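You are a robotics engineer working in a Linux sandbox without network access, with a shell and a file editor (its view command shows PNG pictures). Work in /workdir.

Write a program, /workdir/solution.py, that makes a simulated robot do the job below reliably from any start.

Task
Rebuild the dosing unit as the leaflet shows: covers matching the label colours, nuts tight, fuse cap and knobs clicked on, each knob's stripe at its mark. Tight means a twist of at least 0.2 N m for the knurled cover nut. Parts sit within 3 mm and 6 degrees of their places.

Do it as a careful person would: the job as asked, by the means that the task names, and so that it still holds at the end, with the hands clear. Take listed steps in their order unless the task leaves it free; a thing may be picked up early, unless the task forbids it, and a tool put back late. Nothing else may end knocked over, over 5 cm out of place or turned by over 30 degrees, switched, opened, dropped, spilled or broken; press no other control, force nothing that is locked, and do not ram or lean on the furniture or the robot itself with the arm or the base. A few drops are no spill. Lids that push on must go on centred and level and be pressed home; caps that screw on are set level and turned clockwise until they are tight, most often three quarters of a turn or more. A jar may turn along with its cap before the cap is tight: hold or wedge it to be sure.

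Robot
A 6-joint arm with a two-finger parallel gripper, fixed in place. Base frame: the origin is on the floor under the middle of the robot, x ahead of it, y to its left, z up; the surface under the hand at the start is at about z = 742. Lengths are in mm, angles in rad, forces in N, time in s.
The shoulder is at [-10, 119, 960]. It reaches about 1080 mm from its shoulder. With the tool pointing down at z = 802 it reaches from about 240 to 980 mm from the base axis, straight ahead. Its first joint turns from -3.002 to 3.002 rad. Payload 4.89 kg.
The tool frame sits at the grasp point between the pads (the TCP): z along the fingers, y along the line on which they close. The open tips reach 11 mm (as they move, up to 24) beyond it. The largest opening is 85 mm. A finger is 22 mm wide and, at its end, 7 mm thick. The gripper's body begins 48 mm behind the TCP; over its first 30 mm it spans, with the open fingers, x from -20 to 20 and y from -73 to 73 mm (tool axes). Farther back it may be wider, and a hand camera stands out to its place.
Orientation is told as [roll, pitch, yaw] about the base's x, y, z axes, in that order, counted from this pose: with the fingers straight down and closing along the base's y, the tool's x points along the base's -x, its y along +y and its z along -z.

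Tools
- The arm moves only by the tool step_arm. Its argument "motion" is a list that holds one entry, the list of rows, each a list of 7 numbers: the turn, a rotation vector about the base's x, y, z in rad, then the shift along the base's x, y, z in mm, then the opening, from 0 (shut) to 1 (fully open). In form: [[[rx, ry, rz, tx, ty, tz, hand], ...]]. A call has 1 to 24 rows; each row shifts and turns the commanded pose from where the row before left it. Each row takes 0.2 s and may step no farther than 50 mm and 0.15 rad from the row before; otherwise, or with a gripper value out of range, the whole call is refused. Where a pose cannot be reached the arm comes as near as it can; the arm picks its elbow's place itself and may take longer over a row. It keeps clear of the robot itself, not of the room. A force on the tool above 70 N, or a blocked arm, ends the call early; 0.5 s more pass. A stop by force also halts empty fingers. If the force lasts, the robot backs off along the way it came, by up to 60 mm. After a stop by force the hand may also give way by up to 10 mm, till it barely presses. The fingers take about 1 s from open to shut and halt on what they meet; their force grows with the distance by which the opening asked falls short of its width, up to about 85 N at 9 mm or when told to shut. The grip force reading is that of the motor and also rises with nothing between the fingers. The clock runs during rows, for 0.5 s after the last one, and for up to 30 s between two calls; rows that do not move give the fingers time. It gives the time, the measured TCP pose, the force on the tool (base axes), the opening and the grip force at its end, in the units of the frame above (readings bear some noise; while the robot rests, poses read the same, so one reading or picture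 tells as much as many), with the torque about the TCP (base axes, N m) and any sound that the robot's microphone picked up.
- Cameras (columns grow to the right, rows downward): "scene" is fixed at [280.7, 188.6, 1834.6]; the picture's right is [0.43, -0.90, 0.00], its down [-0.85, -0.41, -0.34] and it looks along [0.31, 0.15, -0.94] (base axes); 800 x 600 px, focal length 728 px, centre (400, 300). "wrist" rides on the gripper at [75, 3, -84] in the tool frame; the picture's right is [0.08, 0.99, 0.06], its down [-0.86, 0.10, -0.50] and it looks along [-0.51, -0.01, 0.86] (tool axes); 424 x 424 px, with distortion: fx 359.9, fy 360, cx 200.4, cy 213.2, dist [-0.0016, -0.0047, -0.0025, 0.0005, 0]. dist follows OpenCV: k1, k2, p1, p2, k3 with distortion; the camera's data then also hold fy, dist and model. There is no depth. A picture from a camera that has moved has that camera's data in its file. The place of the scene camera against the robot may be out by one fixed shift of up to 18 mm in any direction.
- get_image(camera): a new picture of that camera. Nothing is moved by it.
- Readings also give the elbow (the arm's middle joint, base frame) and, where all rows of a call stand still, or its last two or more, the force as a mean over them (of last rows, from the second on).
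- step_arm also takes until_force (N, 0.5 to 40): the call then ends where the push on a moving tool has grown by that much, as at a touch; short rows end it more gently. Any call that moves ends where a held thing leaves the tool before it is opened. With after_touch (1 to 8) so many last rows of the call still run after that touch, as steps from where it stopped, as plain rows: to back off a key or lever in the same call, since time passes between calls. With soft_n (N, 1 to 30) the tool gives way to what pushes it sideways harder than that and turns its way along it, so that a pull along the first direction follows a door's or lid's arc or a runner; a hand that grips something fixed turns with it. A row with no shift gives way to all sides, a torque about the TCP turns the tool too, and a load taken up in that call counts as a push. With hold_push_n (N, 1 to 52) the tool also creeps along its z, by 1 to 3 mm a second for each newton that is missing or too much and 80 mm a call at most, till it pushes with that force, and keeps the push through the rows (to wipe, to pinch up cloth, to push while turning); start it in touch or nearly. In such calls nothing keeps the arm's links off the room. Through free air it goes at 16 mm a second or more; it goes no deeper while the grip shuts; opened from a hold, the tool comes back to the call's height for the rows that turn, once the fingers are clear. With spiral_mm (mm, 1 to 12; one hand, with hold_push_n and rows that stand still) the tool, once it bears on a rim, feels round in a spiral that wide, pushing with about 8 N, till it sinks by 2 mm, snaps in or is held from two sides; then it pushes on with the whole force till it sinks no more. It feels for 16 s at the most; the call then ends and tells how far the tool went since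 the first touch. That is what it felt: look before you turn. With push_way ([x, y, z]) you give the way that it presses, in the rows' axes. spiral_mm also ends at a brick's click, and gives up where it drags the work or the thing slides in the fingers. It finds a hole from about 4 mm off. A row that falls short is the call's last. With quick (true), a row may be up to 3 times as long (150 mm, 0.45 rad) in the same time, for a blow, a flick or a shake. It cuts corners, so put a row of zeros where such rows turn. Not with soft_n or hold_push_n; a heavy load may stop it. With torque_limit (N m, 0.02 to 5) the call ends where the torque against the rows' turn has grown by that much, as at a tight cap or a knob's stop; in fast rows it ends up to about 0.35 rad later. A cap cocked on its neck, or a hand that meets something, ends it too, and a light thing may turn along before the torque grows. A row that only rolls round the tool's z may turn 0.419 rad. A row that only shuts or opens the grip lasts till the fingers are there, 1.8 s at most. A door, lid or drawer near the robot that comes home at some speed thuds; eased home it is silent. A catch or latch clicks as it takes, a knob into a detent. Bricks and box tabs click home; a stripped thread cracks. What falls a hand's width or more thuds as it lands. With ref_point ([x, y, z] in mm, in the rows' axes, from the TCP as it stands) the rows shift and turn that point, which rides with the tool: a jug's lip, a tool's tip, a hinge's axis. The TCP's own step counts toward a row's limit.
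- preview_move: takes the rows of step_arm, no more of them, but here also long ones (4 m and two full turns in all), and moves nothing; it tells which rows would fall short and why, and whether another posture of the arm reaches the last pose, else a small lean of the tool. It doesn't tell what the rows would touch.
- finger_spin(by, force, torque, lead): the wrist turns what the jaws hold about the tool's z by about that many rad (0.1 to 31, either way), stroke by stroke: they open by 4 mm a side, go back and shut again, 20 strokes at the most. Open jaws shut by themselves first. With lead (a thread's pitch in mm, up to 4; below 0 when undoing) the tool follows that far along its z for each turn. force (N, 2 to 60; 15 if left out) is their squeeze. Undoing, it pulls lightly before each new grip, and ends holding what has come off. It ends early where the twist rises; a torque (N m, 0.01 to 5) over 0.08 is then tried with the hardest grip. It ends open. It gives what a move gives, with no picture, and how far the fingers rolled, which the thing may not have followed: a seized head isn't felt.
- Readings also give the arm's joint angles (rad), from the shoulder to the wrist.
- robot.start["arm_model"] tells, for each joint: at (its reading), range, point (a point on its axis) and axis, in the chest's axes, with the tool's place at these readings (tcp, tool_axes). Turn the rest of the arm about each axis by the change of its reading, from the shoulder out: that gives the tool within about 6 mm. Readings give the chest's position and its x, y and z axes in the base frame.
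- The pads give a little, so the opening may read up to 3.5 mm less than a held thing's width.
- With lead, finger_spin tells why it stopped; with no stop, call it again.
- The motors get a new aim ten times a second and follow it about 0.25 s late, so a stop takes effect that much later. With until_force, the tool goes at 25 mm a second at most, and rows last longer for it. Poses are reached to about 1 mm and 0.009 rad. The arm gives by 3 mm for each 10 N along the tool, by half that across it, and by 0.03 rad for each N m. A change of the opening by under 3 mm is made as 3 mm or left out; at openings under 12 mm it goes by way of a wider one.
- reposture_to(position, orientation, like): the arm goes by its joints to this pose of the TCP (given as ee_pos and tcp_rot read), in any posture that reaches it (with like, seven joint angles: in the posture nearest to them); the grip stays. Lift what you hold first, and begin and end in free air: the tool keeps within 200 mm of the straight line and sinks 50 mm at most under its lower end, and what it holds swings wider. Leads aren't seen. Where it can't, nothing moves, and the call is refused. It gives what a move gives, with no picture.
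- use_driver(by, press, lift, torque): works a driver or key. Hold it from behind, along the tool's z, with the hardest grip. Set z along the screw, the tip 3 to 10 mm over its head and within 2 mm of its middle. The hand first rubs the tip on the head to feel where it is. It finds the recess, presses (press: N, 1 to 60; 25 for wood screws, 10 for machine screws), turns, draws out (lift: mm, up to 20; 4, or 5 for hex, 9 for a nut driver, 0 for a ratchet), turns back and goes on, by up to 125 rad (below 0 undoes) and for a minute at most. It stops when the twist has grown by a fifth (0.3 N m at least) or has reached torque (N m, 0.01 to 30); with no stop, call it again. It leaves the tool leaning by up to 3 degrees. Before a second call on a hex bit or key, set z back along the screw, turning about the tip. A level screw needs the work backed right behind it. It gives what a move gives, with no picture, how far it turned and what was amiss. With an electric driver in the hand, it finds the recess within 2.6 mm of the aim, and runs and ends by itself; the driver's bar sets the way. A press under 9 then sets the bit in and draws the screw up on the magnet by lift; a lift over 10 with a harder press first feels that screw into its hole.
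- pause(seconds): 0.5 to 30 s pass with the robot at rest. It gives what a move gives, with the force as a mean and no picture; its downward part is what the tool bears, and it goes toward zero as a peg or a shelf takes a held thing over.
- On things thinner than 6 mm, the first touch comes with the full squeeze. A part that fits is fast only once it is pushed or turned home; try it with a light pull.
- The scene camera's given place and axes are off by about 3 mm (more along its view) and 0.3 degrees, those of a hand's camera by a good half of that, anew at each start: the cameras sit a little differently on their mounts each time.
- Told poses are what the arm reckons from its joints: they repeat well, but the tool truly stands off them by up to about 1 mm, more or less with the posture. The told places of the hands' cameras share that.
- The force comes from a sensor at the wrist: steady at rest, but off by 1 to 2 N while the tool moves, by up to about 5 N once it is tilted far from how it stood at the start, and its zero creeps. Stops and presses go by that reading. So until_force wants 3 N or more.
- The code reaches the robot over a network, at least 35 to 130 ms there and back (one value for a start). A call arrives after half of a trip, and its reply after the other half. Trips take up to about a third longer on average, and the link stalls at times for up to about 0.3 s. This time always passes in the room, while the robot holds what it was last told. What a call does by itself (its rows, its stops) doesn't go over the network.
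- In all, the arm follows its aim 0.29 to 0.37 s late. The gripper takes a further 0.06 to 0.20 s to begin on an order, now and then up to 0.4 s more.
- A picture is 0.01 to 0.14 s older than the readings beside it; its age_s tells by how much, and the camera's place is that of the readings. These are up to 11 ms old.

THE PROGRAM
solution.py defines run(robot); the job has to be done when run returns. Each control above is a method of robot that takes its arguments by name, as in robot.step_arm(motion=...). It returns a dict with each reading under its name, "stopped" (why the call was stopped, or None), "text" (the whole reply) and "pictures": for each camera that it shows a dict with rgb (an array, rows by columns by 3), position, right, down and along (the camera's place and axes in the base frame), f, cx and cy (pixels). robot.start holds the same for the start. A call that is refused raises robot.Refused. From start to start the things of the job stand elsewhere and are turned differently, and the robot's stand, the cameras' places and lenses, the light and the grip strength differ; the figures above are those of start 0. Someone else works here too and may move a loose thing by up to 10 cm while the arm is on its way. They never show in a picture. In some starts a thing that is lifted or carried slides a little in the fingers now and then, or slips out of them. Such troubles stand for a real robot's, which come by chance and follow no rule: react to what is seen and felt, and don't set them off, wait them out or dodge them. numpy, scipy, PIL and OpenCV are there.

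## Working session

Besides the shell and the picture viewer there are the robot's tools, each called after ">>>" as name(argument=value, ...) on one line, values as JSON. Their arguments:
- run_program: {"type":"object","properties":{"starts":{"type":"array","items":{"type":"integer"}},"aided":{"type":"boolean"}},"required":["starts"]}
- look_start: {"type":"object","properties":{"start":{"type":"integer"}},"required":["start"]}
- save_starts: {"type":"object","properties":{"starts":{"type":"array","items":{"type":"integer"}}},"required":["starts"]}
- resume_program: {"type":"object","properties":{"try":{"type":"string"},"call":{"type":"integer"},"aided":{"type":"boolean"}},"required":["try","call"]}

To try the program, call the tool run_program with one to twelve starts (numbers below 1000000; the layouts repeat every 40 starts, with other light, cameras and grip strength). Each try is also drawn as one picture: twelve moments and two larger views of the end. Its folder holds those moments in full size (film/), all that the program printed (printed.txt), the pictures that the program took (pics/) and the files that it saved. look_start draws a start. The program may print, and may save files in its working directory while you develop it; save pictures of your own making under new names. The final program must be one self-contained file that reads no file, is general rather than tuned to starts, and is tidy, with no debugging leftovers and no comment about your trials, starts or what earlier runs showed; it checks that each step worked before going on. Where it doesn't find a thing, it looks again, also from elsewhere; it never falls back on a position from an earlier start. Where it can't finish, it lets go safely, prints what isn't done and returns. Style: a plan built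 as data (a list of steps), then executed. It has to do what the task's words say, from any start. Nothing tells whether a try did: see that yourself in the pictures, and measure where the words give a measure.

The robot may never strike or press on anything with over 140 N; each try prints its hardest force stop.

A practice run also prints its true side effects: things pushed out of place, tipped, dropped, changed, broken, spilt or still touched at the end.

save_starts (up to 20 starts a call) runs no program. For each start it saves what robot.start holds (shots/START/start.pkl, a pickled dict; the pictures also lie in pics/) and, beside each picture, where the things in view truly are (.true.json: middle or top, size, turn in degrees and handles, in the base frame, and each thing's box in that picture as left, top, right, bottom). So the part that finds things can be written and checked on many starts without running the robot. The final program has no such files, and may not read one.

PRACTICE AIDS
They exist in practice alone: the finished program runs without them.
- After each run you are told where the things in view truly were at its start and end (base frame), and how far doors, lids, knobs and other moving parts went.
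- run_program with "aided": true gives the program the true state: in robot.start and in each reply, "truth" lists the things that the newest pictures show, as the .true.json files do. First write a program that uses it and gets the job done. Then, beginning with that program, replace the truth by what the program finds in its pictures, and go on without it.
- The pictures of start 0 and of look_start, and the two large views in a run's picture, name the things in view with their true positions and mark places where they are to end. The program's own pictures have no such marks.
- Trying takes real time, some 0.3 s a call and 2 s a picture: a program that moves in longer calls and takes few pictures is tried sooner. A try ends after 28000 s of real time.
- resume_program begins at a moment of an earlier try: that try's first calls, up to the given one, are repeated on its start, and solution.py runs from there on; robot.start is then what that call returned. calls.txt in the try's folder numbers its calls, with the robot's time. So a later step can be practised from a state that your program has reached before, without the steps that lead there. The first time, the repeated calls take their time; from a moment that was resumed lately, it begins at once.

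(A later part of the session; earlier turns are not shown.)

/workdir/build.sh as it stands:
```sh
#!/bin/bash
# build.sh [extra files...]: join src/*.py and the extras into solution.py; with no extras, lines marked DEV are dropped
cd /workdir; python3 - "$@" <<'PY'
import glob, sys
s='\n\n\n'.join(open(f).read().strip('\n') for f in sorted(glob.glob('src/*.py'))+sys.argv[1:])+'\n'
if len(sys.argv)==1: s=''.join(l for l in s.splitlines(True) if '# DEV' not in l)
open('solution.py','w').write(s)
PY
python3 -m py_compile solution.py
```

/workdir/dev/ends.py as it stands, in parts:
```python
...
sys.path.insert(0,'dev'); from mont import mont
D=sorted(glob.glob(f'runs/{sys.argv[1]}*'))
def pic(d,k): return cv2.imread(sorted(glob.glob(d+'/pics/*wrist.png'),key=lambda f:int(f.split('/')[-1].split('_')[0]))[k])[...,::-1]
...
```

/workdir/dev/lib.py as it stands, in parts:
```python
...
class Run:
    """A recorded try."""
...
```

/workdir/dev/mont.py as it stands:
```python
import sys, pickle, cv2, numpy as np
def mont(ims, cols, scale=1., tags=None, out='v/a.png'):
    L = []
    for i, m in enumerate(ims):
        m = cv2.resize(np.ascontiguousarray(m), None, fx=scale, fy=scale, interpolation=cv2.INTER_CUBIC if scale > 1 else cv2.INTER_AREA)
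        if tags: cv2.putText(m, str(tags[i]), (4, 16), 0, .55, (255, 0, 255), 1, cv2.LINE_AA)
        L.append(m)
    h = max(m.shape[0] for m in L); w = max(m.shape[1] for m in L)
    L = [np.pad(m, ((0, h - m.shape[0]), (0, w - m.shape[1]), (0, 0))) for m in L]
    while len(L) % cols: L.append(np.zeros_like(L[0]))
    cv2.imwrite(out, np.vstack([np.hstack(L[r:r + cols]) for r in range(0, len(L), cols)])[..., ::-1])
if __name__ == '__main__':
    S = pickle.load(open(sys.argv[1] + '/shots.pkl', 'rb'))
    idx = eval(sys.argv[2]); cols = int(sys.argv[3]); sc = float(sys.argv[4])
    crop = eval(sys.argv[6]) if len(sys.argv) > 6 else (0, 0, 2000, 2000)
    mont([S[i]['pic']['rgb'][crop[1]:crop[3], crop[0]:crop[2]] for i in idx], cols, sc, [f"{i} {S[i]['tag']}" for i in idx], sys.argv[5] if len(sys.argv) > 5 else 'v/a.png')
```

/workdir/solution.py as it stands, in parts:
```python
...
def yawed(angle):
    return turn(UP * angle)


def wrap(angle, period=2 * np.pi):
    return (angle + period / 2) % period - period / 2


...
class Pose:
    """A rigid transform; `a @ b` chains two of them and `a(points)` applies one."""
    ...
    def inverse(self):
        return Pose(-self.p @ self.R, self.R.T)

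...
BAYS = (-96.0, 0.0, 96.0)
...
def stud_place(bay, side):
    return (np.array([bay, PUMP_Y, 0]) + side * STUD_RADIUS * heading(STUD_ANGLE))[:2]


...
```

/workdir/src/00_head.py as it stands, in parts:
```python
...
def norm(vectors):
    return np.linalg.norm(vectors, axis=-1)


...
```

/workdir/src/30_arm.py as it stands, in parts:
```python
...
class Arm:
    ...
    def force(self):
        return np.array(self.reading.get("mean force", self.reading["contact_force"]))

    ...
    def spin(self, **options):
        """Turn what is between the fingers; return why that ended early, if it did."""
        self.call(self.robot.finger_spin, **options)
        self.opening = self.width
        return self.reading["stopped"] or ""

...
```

>>> run_program(starts=[2021,2022], aided=true)

```text
start 2021: the program ran to its end; ended at 2346 s after 698 calls; force stops 0; side effects: none; picture: runs/027_start2021/film.png
truly, at the start (base frame, mm): white dosing unit middle [569.0, 370.0, 796.0], turned -1.0 degrees; cream squeeze tube middle [716.0, 551.0, 765.0], turned 143.0 degrees; orange roller hub middle [607.0, 548.0, 767.0], turned 3.0 degrees; red pump cover middle [600.0, 623.0, 765.0], turned -82.0 degrees; cream squeeze tube middle [739.0, 666.0, 765.0], turned -8.0 degrees; orange roller hub middle [578.0, 750.0, 767.0], turned 152.0 degrees; blue pump cover middle [756.0, 72.0, 765.0], turned 82.0 degrees; cream squeeze tube middle [652.0, 89.0, 765.0], turned 54.0 degrees; orange roller hub middle [754.0, -29.0, 767.0], turned 8.0 degrees; yellow pump cover middle [658.0, 727.0, 765.0], turned 150.0 degrees; ceramic fuse middle [552.0, -38.0, 773.0], turned 162.0 degrees; knurled cover nut middle [580.0, 695.0, 761.0], turned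 -24.0 degrees; knurled cover nut middle [528.0, 639.0, 761.0], turned 75.0 degrees; black speed knob middle [667.0, -6.0, 762.0], turned 82.0 degrees; knurled cover nut middle [532.0, 595.0, 761.0], turned -114.0 degrees; knurled cover nut middle [557.0, 110.0, 761.0], turned 6.0 degrees
truly, at the end (base frame, mm): white dosing unit middle [554.0, 363.0, 796.0], turned -19.0 degrees; cream squeeze tube middle [470.0, 413.0, 821.0], turned -19.0 degrees; red pump cover middle [474.0, 424.0, 836.0], turned -19.0 degrees; cream squeeze tube middle [651.0, 351.0, 821.0], turned -19.0 degrees; blue pump cover middle [563.0, 393.0, 836.0], turned 161.0 degrees; cream squeeze tube middle [561.0, 382.0, 821.0], turned -19.0 degrees; yellow pump cover middle [654.0, 362.0, 836.0], turned 161.0 degrees; knurled cover nut middle [624.0, 396.0, 837.0], turned 126.0 degrees; knurled cover nut middle [594.0, 358.0, 837.0], turned 81.0 degrees; black speed knob middle [626.0, 279.0, 818.0], turned -18.0 degrees; knurled cover nut middle [534.0, 427.0, 837.0], turned 38.0 degrees; knurled cover nut middle [444.0, 459.0, 837.0], turned 128.0 degrees; black speed knob middle [535.0, 310.0, 818.0], turned -20.0 degrees; knurled cover nut middle [504.0, 390.0, 837.0], turned 102.0 degrees; knurled cover nut middle [684.0, 327.0, 837.0], turned 20.0 degrees; black speed knob middle [445.0, 341.0, 818.0], turned -19.0 degrees

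start 2022: the program ran to its end; ended at 2044 s after 600 calls; force stops 0; side effects: none; picture: runs/027_start2022/film.png
truly, at the start (base frame, mm): white dosing unit middle [600.0, 301.0, 778.0], turned 21.0 degrees; cream squeeze tube middle [499.0, 625.0, 749.0], turned -25.0 degrees; orange roller hub middle [543.0, 571.0, 752.0], turned 133.0 degrees; red pump cover middle [896.0, 146.0, 749.0], turned -5.0 degrees; cream squeeze tube middle [516.0, 766.0, 749.0], turned -12.0 degrees; orange roller hub middle [323.0, 607.0, 752.0], turned -131.0 degrees; blue pump cover middle [404.0, 665.0, 749.0], turned -136.0 degrees; cream squeeze tube middle [812.0, 119.0, 749.0], turned -159.0 degrees; orange roller hub middle [923.0, 76.0, 752.0], turned 4.0 degrees; yellow pump cover middle [592.0, 667.0, 749.0], turned -110.0 degrees; ceramic fuse middle [734.0, -118.0, 753.0], turned 148.0 degrees; knurled cover nut middle [380.0, 589.0, 746.0], turned -9.0 degrees; knurled cover nut middle [425.0, 533.0, 746.0], turned -170.0 degrees; black speed knob middle [864.0, -4.0, 747.0], turned 103.0 degrees; knurled cover nut middle [471.0, 501.0, 746.0], turned -113.0 degrees; knurled cover nut middle [682.0, 62.0, 746.0], turned 51.0 degrees
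truly, at the end (base frame, mm): white dosing unit middle [598.0, 302.0, 778.0], turned 22.0 degrees; cream squeeze tube middle [509.0, 286.0, 802.0], turned 22.0 degrees; red pump cover middle [504.0, 296.0, 817.0], turned 22.0 degrees; cream squeeze tube middle [592.0, 320.0, 802.0], turned 22.0 degrees; blue pump cover middle [588.0, 330.0, 817.0], turned -158.0 degrees; cream squeeze tube middle [675.0, 353.0, 802.0], turned 22.0 degrees; yellow pump cover middle [671.0, 363.0, 817.0], turned -158.0 degrees; knurled cover nut middle [545.0, 335.0, 818.0], turned -119.0 degrees; knurled cover nut middle [461.0, 302.0, 818.0], turned 58.0 degrees; black speed knob middle [701.0, 287.0, 799.0], turned 23.0 degrees; knurled cover nut middle [547.0, 290.0, 818.0], turned -65.0 degrees; knurled cover nut middle [628.0, 369.0, 818.0], turned -38.0 degrees; black speed knob middle [535.0, 220.0, 799.0], turned 22.0 degrees; knurled cover nut middle [630.0, 324.0, 818.0], turned 158.0 degrees; knurled cover nut middle [713.0, 357.0, 818.0], turned -134.0 degrees; black speed knob middle [618.0, 253.0, 799.0], turned 24.0 degrees
```

```bash
cd /workdir && ./build.sh && cmp solution.py old/solution_026.py; grep -h AUDIT runs/027*/printed.txt | cut -c1-170; python3 dev/odd.py 027
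```

```text
AUDIT rear nut of the left pump ('nut', 837.0, 129.0) ('nut', 837.0, 129.0) 0.01 [-0.09, 0.06, 0.06, 0.13, 0.32] -4.9
AUDIT front nut of the left pump ('tube', 821.0, -18.0) ('tube', 821.0, -18.0) -0.32 [0.34] -0.5
AUDIT rear nut of the middle pump ('nut', 837.0, 39.0) ('nut', 837.0, 39.0) -0.02 [0.36] -0.7
AUDIT front nut of the middle pump ('nut', 837.0, 87.0) ('nut', 837.0, 81.0) 0.05 [-0.09, -0.07, -0.02, -0.07, -0.05, -0.11, 0.12, 0.08, 0.29] -9.9
AUDIT rear nut of the right pump ('nut', 837.0, 127.0) ('nut', 837.0, 127.0) -0.08 [0.4] -0.6
AUDIT front nut of the right pump ('tube', 821.0, -19.0) ('tube', 821.0, -19.0) 0.05 [0.04, 0.23] -2.3
AUDIT fuse cap fast True [-0.6  0.1 -1.4]
AUDIT knob of the left pump fast True [ 0.3 -0.5 -1.1]
AUDIT knob of the middle pump fast True [-0.3 -0.2 -0.9]
AUDIT knob of the right pump fast True [-0.3 -0.2 -1.1]
AUDIT rear nut of the left pump ('nut', 818.0, 59.0) ('nut', 818.0, 58.0) 0.13 [0.06, 0.21, 0.17, 0.37] -3.8
AUDIT front nut of the left pump ('nut', 818.0, -64.0) ('nut', 818.0, -65.0) 0.19 [0.38] -0.7
AUDIT rear nut of the middle pump ('nut', 818.0, -118.0) ('nut', 818.0, -119.0) 0.02 [0.42] -0.4
AUDIT front nut of the middle pump ('tube', 802.0, 22.0) ('tube', 802.0, 22.0) 0.19 [0.05, 0.32] -2.0
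AUDIT rear nut of the right pump ('nut', 818.0, -38.0) ('nut', 818.0, -38.0) -0.14 [0.17, 0.16, 0.08, 0.14, 0.21, 0.25] -6.4
AUDIT front nut of the right pump ('tube', 802.0, 22.0) ('tube', 802.0, 22.0) -0.06 [0.2, 0.16, 0.23] -3.0
AUDIT fuse cap fast True [-0.3 -0.1  0.4]
AUDIT knob of the left pump fast True [-0.1  0.   0.3]
AUDIT knob of the middle pump fast True [-0.7  0.5  0.4]
AUDIT knob of the right pump fast True [ 0.  -0.1  0.7]
027_start2021 OK
027_start2022 OK
```

```bash
cd /workdir && cat > dev/t_spin.py <<'E'
from lib import *
for d in sorted(glob.glob(f'runs/{sys.argv[1]}*')):
    r=Run(d); last=None; print(d)
    for e in r.log[1:]:
        R=e['reply']
        if 'ee_pos' not in R: continue
        u=[t for t in R['truth'] if 'unit' in t['name']]; now=u and [*u[0]['centre'][:2],u[0]['yaw']]
        if e['call']=='finger_spin' or (last and now and norm(np.subtract(now,last))>2.5):
            print(e['n'],e['who'][-1],e['call'][:6],round(R['time_s']-t0),'s',np.subtract(R['ee_pos'],p0),now,'F',R['contact_force'],'M',R['moment'][2],(R['stopped'] or '')[:int(sys.argv[2])],{k:v for k,v in R.items() if 'roll' in k or k=='heard'})
        last=now or last; t0=R['time_s']; p0=R['ee_pos']
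E
python3 dev/t_spin.py 027 60; grep -m1 "finger_spin" runs/027_start2021/printed.txt | cut -c150-700
```

```text
runs/027_start2021
281 screw finger 67 s [-0.2  0.3 -1.7] [567.0, 371.0, -1.0] F [0.0, -0.2, -0.1] M -0.01  {'fingers rolled': 17.977}
284 screw finger 65 s [-0.5  0.8 -2.4] [568.0, 371.0, -1.0] F [-0.6, -0.5, 0.0] M -0.01  {'fingers rolled': 15.882}
287 screw finger 25 s [ 0.4  0.6 -0.1] [566.0, 368.0, -3.0] F [0.1, 0.0, 0.0] M -0.01 the twist at the wrist rose to the torque asked for {'fingers rolled': 1.361}
308 screw finger 70 s [-0.2 -0.2 -2.5] [566.0, 368.0, -3.0] F [-0.1, -0.4, 0.0] M -0.01  {'fingers rolled': 19.548}
311 screw finger 65 s [-0.4 -1.2 -2.1] [566.0, 368.0, -3.0] F [0.3, -0.1, -0.1] M -0.01  {'fingers rolled': 15.708}
314 screw finger 23 s [ 0.9  0.  -0.1] [565.0, 368.0, -3.0] F [-0.5, -0.1, 0.3] M -0.01 the twist at the wrist rose to the torque asked for {'fingers rolled': 0.087}
335 screw finger 70 s [ 0.2  0.2 -2. ] [565.0, 369.0, -3.0] F [-0.5, 0.4, 0.4] M -0.01  {'fingers rolled': 18.151}
338 screw finger 65 s [-0.9 -0.4 -1.7] [565.0, 369.0, -3.0] F [0.4, 0.5, 0.2] M -0.02  {'fingers rolled': 15.708}
341 screw finger 26 s [ 0.2 -0.9 -0.3] [550.0, 361.0, -17.0] F [-0.3, 0.7, -0.7] M -0.02 the twist at the wrist rose to the torque asked for {'fingers rolled': 1.536}
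367 screw finger 69 s [ 0.  -0.6 -2.8] [550.0, 361.0, -17.0] F [-0.2, 0.7, -0.3] M -0.02  {'fingers rolled': 18.326}
370 screw finger 66 s [ 0.  -0.1 -2.1] [550.0, 361.0, -17.0] F [0.3, 0.0, -0.1] M -0.02  {'fingers rolled': 15.708}
373 screw finger 25 s [ 0.1 -0.4 -0.3] [550.0, 361.0, -17.0] F [0.4, 0.2, -0.5] M -0.03 the twist at the wrist rose to the torque asked for {'fingers rolled': 1.449}
394 screw finger 69 s [-0.5  0.3 -1.5] [550.0, 361.0, -17.0] F [-0.2, 0.1, -0.5] M -0.01  {'fingers rolled': 17.977}
397 screw finger 68 s [-0.8  1.3 -2.1] [550.0, 361.0, -17.0] F [0.0, 0.2, -0.4] M 0.01  {'fingers rolled': 15.882}
400 screw finger 25 s [ 0.4  0.5 -0.5] [549.0, 363.0, -20.0] F [0.6, 0.2, -0.7] M -0.01 the twist at the wrist rose to the torque asked for {'fingers rolled': 1.379}
431 screw finger 68 s [-0.2  0.7 -2.5] [549.0, 364.0, -19.0] F [0.2, -0.8, -0.5] M -0.01  {'fingers rolled': 19.373}
434 screw finger 65 s [-0.3  0.3 -1.8] [548.0, 364.0, -19.0] F [-0.3, -0.8, -0.7] M -0.01  {'fingers rolled': 15.708}
437 screw finger 22 s [-0.7  0.6  0.1] [548.0, 364.0, -19.0] F [-0.1, 0.2, -1.5] M -0.03 the twist at the wrist rose to the torque asked for {'fingers rolled': 0.297}
459 insert step_a 17 s [ 3.3 -0.9 -3.2] [551.0, 363.0, -19.0] F [-0.7, 4.2, 3.7] M -0.07  {}
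runs/027_start2022
201 screw finger 70 s [-0.7  0.6 -2.1] [600.0, 301.0, 22.0] F [-0.4, -0.4, -0.4] M 0.0  {'fingers rolled': 18.326}
204 screw finger 74 s [ 0.  -0.1 -1.1] [600.0, 301.0, 21.0] F [-0.3, -1.1, -0.6] M 0.0 the twist at the wrist rose to the torque asked for {'fingers rolled': 14.765}
225 screw finger 69 s [ 0.1 -0.1 -2.5] [600.0, 301.0, 21.0] F [-0.7, -0.8, -0.2] M 0.01  {'fingers rolled': 20.071}
228 screw finger 71 s [-0.4 -0.5 -1.1] [600.0, 301.0, 21.0] F [-0.4, -1.2, 0.1] M -0.01 the twist at the wrist rose to the torque asked for {'fingers rolled': 12.584}
249 screw finger 68 s [-0.7 -0.1 -1.6] [600.0, 300.0, 22.0] F [-0.5, -0.9, -0.1] M 0.0  {'fingers rolled': 17.453}
252 screw finger 74 s [-0.1 -0.6 -1.9] [600.0, 300.0, 22.0] F [-0.4, -0.9, -0.3] M 0.01 the twist at the wrist rose to the torque asked for {'fingers rolled': 14.765}
273 screw finger 68 s [-0.4  0.  -2.5] [600.0, 300.0, 22.0] F [-0.2, -0.9, -0.2] M 0.02  {'fingers rolled': 18.675}
276 screw finger 73 s [ 0.4 -0.5 -2.1] [600.0, 300.0, 22.0] F [-0.5, -0.6, -0.5] M 0.01 the twist at the wrist rose to the torque asked for {'fingers rolled': 14.608}
299 screw finger 69 s [-1.2 -0.5 -1.4] [600.0, 300.0, 22.0] F [-0.4, -0.8, -0.6] M 0.02  {'fingers rolled': 18.5}
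302 screw finger 75 s [-1.  -0.6  0. ] [600.0, 301.0, 22.0] F [-0.2, -0.7, -0.7] M 0.02 the twist at the wrist rose to the torque asked for {'fingers rolled': 14.765}
335 screw finger 68 s [-1.3  0.4 -2.2] [600.0, 301.0, 22.0] F [-0.2, -0.6, -0.2] M 0.03  {'fingers rolled': 18.85}
338 screw finger 73 s [-0.1  0.6 -1.2] [600.0, 301.0, 22.0] F [-0.2, -0.4, 0.5] M 0.02 the twist at the wrist rose to the torque asked for {'fingers rolled': 13.875}
, -0.1] Mz-0.01 w32.4/0.0 {'fingers rolled': '17.977', 'strokes': '7'}
```

```bash
cd /workdir && cat > dev/t_nuts.py <<'E'
from lib import *
r=Run('runs/'+sys.argv[1]); last={}
for e in r.log[int(sys.argv[2]):]:
    R=e['reply']; T=R.get('truth') or []; u=[t for t in T if 'unit' in t['name']]
    if not u: continue
    U=Pose(u[0]['centre'],yawed(np.radians(u[0]['yaw'])))
    for t in T:
        q=U.inverse()(t['centre'])/r.scale
        for i,(b,s) in enumerate(product(BAYS,(-1,1))):
            if 'nut' in t['name'] and norm(q[:2]-stud_place(b,s))<8:
                y=int(wrap(t['yaw']-u[0]['yaw'],360)); L=last.setdefault(i,[])
                if not L or abs(L[-1][2]-y)>1: L.append((e['n'],e['who'][-1],y))
for i,L in last.items(): print(i,L[-5:])
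print(r.log[341]['reply']['text'][-900:] if len(sys.argv)>3 else '')
E
python3 dev/t_nuts.py 027_start2021 270 1; python3 dev/t_nuts.py 027_start2022 190; grep -l "torque_limit\|finger_spin" dev/*.py runs/00*/solution.py 2>/dev/null | head -20; grep -il crack runs/*/printed.txt
```

```text
0 [(272, 'fly', 35), (281, 'screw', 85), (284, 'screw', -105), (287, 'screw', 147)]
2 [(326, 'fly', -54), (335, 'screw', -15), (338, 'screw', 165), (341, 'screw', 57)]
3 [(367, 'screw', 2), (370, 'screw', -177), (373, 'screw', 105), (630, '_w', 103), (633, '_w', 101)]
4 [(385, 'fly', 22), (394, 'screw', 75), (397, 'screw', -114), (400, 'screw', 146)]
time_s: 1203.0
ee_pos: [528.8, 424.8, 860.2]
tcp_rot: [0.005, 0.0, -0.897]
contact_force: [-0.3, 0.7, -0.7]
mean force: [-0.21, 0.58, -0.53]
moment: [-0.1, -0.04, -0.02]
width: 32.4
grasp_force: 0.0
joint angles: [0.522, 0.494, 0.0, 1.712, 2.21, 1.569, 1.419]
elbow: [231.3, 106.9, 1333.8]
chest position: [-0.0, 0.1, 960.0]
chest axes: [[1.0, 0.0, 0.0], [0.0, 1.0, 0.0], [0.0, 0.0, 1.0]]
fingers rolled: 1.536
strokes: 3
stopped: the twist at the wrist rose to the torque asked for
0 [(192, 'fly', 144), (201, 'screw', 171), (204, 'screw', 37)]
1 [(216, 'fly', 17), (225, 'screw', -54), (228, 'screw', -86)]
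2 [(240, 'fly', -40), (244, 'shift', -42), (249, 'screw', 36), (252, 'screw', -141)]
4 [(290, 'fly', 33), (299, 'screw', 55), (302, 'screw', -61)]

dev/t_spin.py
runs/008_start0/solution.py
runs/009_start1000/solution.py
runs/009_start1001/solution.py
runs/009_start1002/solution.py
runs/009_start1003/solution.py
runs/009_start1004/solution.py
runs/009_start1005/solution.py
runs/009_start1015/solution.py
runs/009_start1037/solution.py
```

```bash
cd /workdir && cat > solution.py <<'E'
import numpy as np
def run(robot):
    R=[robot.start]
    def go(rows,**k):
        R[0]=robot.step_arm(motion=[rows],**k); return R[0]
    def st(tag):
        r=R[0]; n=min([t for t in r['truth'] if 'nut' in t['name']],key=lambda t:np.linalg.norm(np.subtract(t['centre'],r['ee_pos']))); u=[t for t in r['truth'] if 'unit' in t['name']][0]
        print(f"{tag}{np.degrees(r['tcp_rot'][2]):.0f}/{n['yaw']:.0f}/u{u['yaw']:.0f} M{r['moment'][2]} F{r['contact_force'][2]:.0f}", *([r['ee_pos'],r['contact_force'],r['width']] if tag else []), r.get('heard') or '', (r['stopped'] or '')[:30], end='|')
        return r['moment'][2]>2 or 'crack' in str(r.get('heard'))
    p0=np.array(R[0]['ee_pos']); y0=R[0]['tcp_rot'][2]
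    for s in range(6):
        go([[0]*7]); st('grip')
        go([[0]*7]*5,hold_push_n=25); st('push')
        for i in range(12):
            go([[0,0,-.05,0,0,0,0]],hold_push_n=25)
            if st(''): return
        go([[0,0,0,0,0,.3*max(R[0]['contact_force'][2],0),0]]+[[0]*7]); st('ease')
        go([[0]*6+[.38]]); d=p0-R[0]['ee_pos']; a=y0-R[0]['tcp_rot'][2]
        go([[0,0,a/6,*(d/6),.38]]*6); print()
E
```

```text
(no output)
```

>>> resume_program(try="027_start2021", call=286, aided=true)

```text
start 2021: the program ran to its end; ended at 888 s after 102 calls; force stops 0; side effects: the hand isn't clear of dosing tube0; picture: runs/028_start2021/film.png
truly, at the start (base frame, mm): white dosing unit middle [569.0, 370.0, 796.0], turned -1.0 degrees; cream squeeze tube middle [716.0, 551.0, 765.0], turned 143.0 degrees; orange roller hub middle [607.0, 548.0, 767.0], turned 3.0 degrees; red pump cover middle [600.0, 623.0, 765.0], turned -82.0 degrees; cream squeeze tube middle [739.0, 666.0, 765.0], turned -8.0 degrees; orange roller hub middle [578.0, 750.0, 767.0], turned 152.0 degrees; blue pump cover middle [756.0, 72.0, 765.0], turned 82.0 degrees; cream squeeze tube middle [652.0, 89.0, 765.0], turned 54.0 degrees; orange roller hub middle [754.0, -29.0, 767.0], turned 8.0 degrees; yellow pump cover middle [658.0, 727.0, 765.0], turned 150.0 degrees; ceramic fuse middle [552.0, -38.0, 773.0], turned 162.0 degrees; knurled cover nut middle [580.0, 695.0, 761.0], turned -24.0 degrees; knurled cover nut middle [528.0, 639.0, 761.0], turned 75.0 degrees; black speed knob middle [667.0, -6.0, 762.0], turned 82.0 degrees; knurled cover nut middle [532.0, 595.0, 761.0], turned -114.0 degrees; knurled cover nut middle [557.0, 110.0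, 761.0], turned 6.0 degrees
truly, at the end (base frame, mm): white dosing unit middle [568.0, 363.0, 796.0], turned 0.0 degrees; cream squeeze tube middle [473.0, 384.0, 821.0], turned 0.0 degrees; red pump cover middle [472.0, 395.0, 836.0], turned -1.0 degrees; cream squeeze tube middle [664.0, 384.0, 821.0], turned 0.0 degrees; blue pump cover middle [568.0, 396.0, 836.0], turned 180.0 degrees; cream squeeze tube middle [569.0, 384.0, 821.0], turned 0.0 degrees; yellow pump cover middle [663.0, 395.0, 836.0], turned 180.0 degrees; ceramic fuse middle [552.0, -38.0, 773.0], turned 162.0 degrees; knurled cover nut middle [580.0, 695.0, 761.0], turned -24.0 degrees; knurled cover nut middle [528.0, 639.0, 761.0], turned 75.0 degrees; black speed knob middle [667.0, -6.0, 762.0], turned 82.0 degrees; knurled cover nut middle [532.0, 595.0, 761.0], turned -114.0 degrees; knurled cover nut middle [433.0, 418.0, 837.0], turned 151.0 degrees; black speed knob middle [642.0, -60.0, 762.0], turned -138.0 degrees; knurled cover nut middle [579.0, 25.0, 761.0], turned -145.0 degrees; black speed knob middle [602.0, -5.0, 762.0], turned 178.0 degrees
.03 F24 [434.8, 426.6, 858.3] [-2.5, -4.9, 23.6] 20.7  |-123/-129/u-1 M0.0 F26  |-126/-132/u-1 M0.0 F23  |-129/-135/u-1 M0.0 F25  |-132/-138/u-1 M0.02 F24  |-135/-140/u-1 M0.01 F26  |-138/-144/u-1 M0.01 F23  |-140/-146/u-1 M0.01 F26  |-140/-146/u-1 M-0.03 F25  |-140/-146/u-1 M-0.04 F25  |-141/-146/u-1 M0.01 F25  |-141/-146/u-1 M0.0 F25  |-141/-146/u-1 M-0.01 F25  |ease-141/-146/u-1 M0.0 F6 [437.0, 423.3, 858.0] [-3.3, 3.9, 6.4] 20.7  |
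grip-120/-147/u-1 M0.01 F2 [435.6, 427.2, 858.9] [2.7, -1.9, 1.9] 21.6  |push-120/-147/u-1 M0.01 F24 [435.6, 427.2, 858.9] [-2.5, -4.7, 24.0] 21.6  |-123/-149/u-1 M0.01 F26  |-126/-152/u-1 M0.01 F23  |-129/-155/u-1 M0.01 F25  |-131/-158/u-1 M0.0 F25  |-134/-161/u-1 M-0.01 F24  |-137/-164/u-1 M0.02 F24  |-140/-166/u-1 M0.01 F25  |-140/-167/u-1 M-0.01 F25  |-140/-167/u-1 M-0.01 F25  |-141/-167/u-1 M0.0 F25  |-141/-167/u-1 M-0.02 F25  |-141/-167/u-1 M-0.02 F24  |ease-141/-167/u0 M0.01 F8 [437.5, 424.1, 858.8] [-1.9, 4.1, 8.1] 21.6  |
grip-121/-166/u0 M-0.01 F0 [435.1, 427.2, 857.3] [2.7, -1.9, 0.4] 20.1  |push-121/-166/u0 M-0.02 F26 [435.1, 427.2, 857.3] [-2.9, -5.3, 25.5] 20.1  |-124/-169/u0 M0.03 F25  |-126/-171/u0 M0.03 F25  |-129/-174/u0 M0.04 F26  |-132/-177/u0 M0.07 F24  |-135/180/u0 M0.09 F24  |-137/178/u0 M0.11 F26  |-140/175/u0 M0.13 F21  |-140/175/u0 M-0.09 F28  |-141/175/u0 M0.08 F21  |-141/175/u0 M0.02 F25  |-141/175/u0 M-0.04 F26  |-141/174/u0 M0.05 F24  |ease-141/174/u0 M-0.1 F7 [437.8, 422.0, 856.9] [-1.8, 1.5, 7.1] 20.1  |
grip-121/174/u0 M-0.1 F-0 [433.7, 428.5, 858.7] [2.7, -0.2, -0.1] 21.9  |push-121/174/u0 M-0.09 F26 [433.5, 428.6, 858.6] [-1.7, -5.3, 26.2] 21.9  |-123/172/u0 M0.19 F23  |-126/169/u0 M0.19 F24  |-128/166/u0 M0.31 F27  |-131/164/u0 M0.4 F24  |-134/163/u0 M0.42 F26  |-137/162/u0 M0.4 F23  |-140/162/u0 M0.32 F24  |-140/162/u0 M0.15 F25  |-140/162/u0 M0.11 F24  |-140/162/u0 M0.09 F24  |-140/162/u0 M0.1 F25  |-140/162/u0 M0.09 F25  |ease-140/162/u0 M0.21 F7 [436.5, 424.0, 857.7] [-2.3, 4.3, 7.4] 21.6  |
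grip-121/162/u0 M0.28 F0 [435.1, 427.5, 858.9] [2.4, -0.5, 0.2] 21.6  |push-120/162/u0 M0.0 F23 [434.9, 427.6, 858.9] [-0.9, -5.1, 23.2] 21.6  |-123/160/u0 M0.51 F25  |-125/157/u0 M0.54 F25  |-128/155/u0 M0.59 F26  |-131/153/u0 M0.65 F22  |-134/153/u0 M0.61 F24  |-137/152/u0 M0.61 F25  |-139/152/u0 M0.57 F23  |-140/152/u0 M0.43 F23  |-140/152/u0 M0.4 F23  |-140/151/u0 M0.23 F24  |-140/151/u0 M0.22 F21  |-141/151/u0 M0.26 F23  |ease-141/151/u0 M0.11 F6 [438.6, 422.8, 857.7] [-1.1, 4.6, 6.3] 21.9  |
```

```bash
cd /workdir && cp solution.py dev/x_torque.py && ./build.sh; ls -d runs/028*
```

```text
runs/028_start2021
```

```bash
cd /workdir && ls && ls src dev old && diff -q solution.py old/solution_026.py; wc -l solution.py; cat build.sh
```

```text
__pycache__
build.sh
dev
old
pics
runs
shots
solution.py
src
start0
v
dev:
audit.py
base.py
brief.py
drop.py
e1.py
e2.py
e3.py
e4.py
e5.py
ed.py
ends.py
events.py
fit_parts.py
fit_unit.py
fix0.pkl
fuse.py
hubyaw.py
lib.py
mont.py
notes.py
odd.py
probe.py
show.sh
slides.py
t.py
t2.py
t_boss.py
t_comb.py
t_drops.py
t_false.py
t_feat.py
t_feat2.py
t_knob.py
t_knob2.py
t_lean.py
t_light.py
t_nut.py
t_nuts.py
t_right.py
t_rim.py
t_set.py
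t_shift.py
t_show.py
t_smoke.py
t_spin.py
t_tmp.py
t_top.py
t_unit.py
topple.py
tr.py
wrap.py
x_torque.py

old:
solution_025.py
solution_026.py
src1
src2
src3
src4
src5

src:
00_head.py
10_shapes.py
20_view.py
25_detect.py
30_arm.py
35_relief.py
40_cell.py
50_work.py
60_plan.py
1831 solution.py
#!/bin/bash
# build.sh [extra files...]: join src/*.py and the extras into solution.py; with no extras, lines marked DEV are dropped
cd /workdir; python3 - "$@" <<'PY'
import glob, sys
s='\n\n\n'.join(open(f).read().strip('\n') for f in sorted(glob.glob('src/*.py'))+sys.argv[1:])+'\n'
if len(sys.argv)==1: s=''.join(l for l in s.splitlines(True) if '# DEV' not in l)
open('solution.py','w').write(s)
PY
python3 -m py_compile solution.py
```

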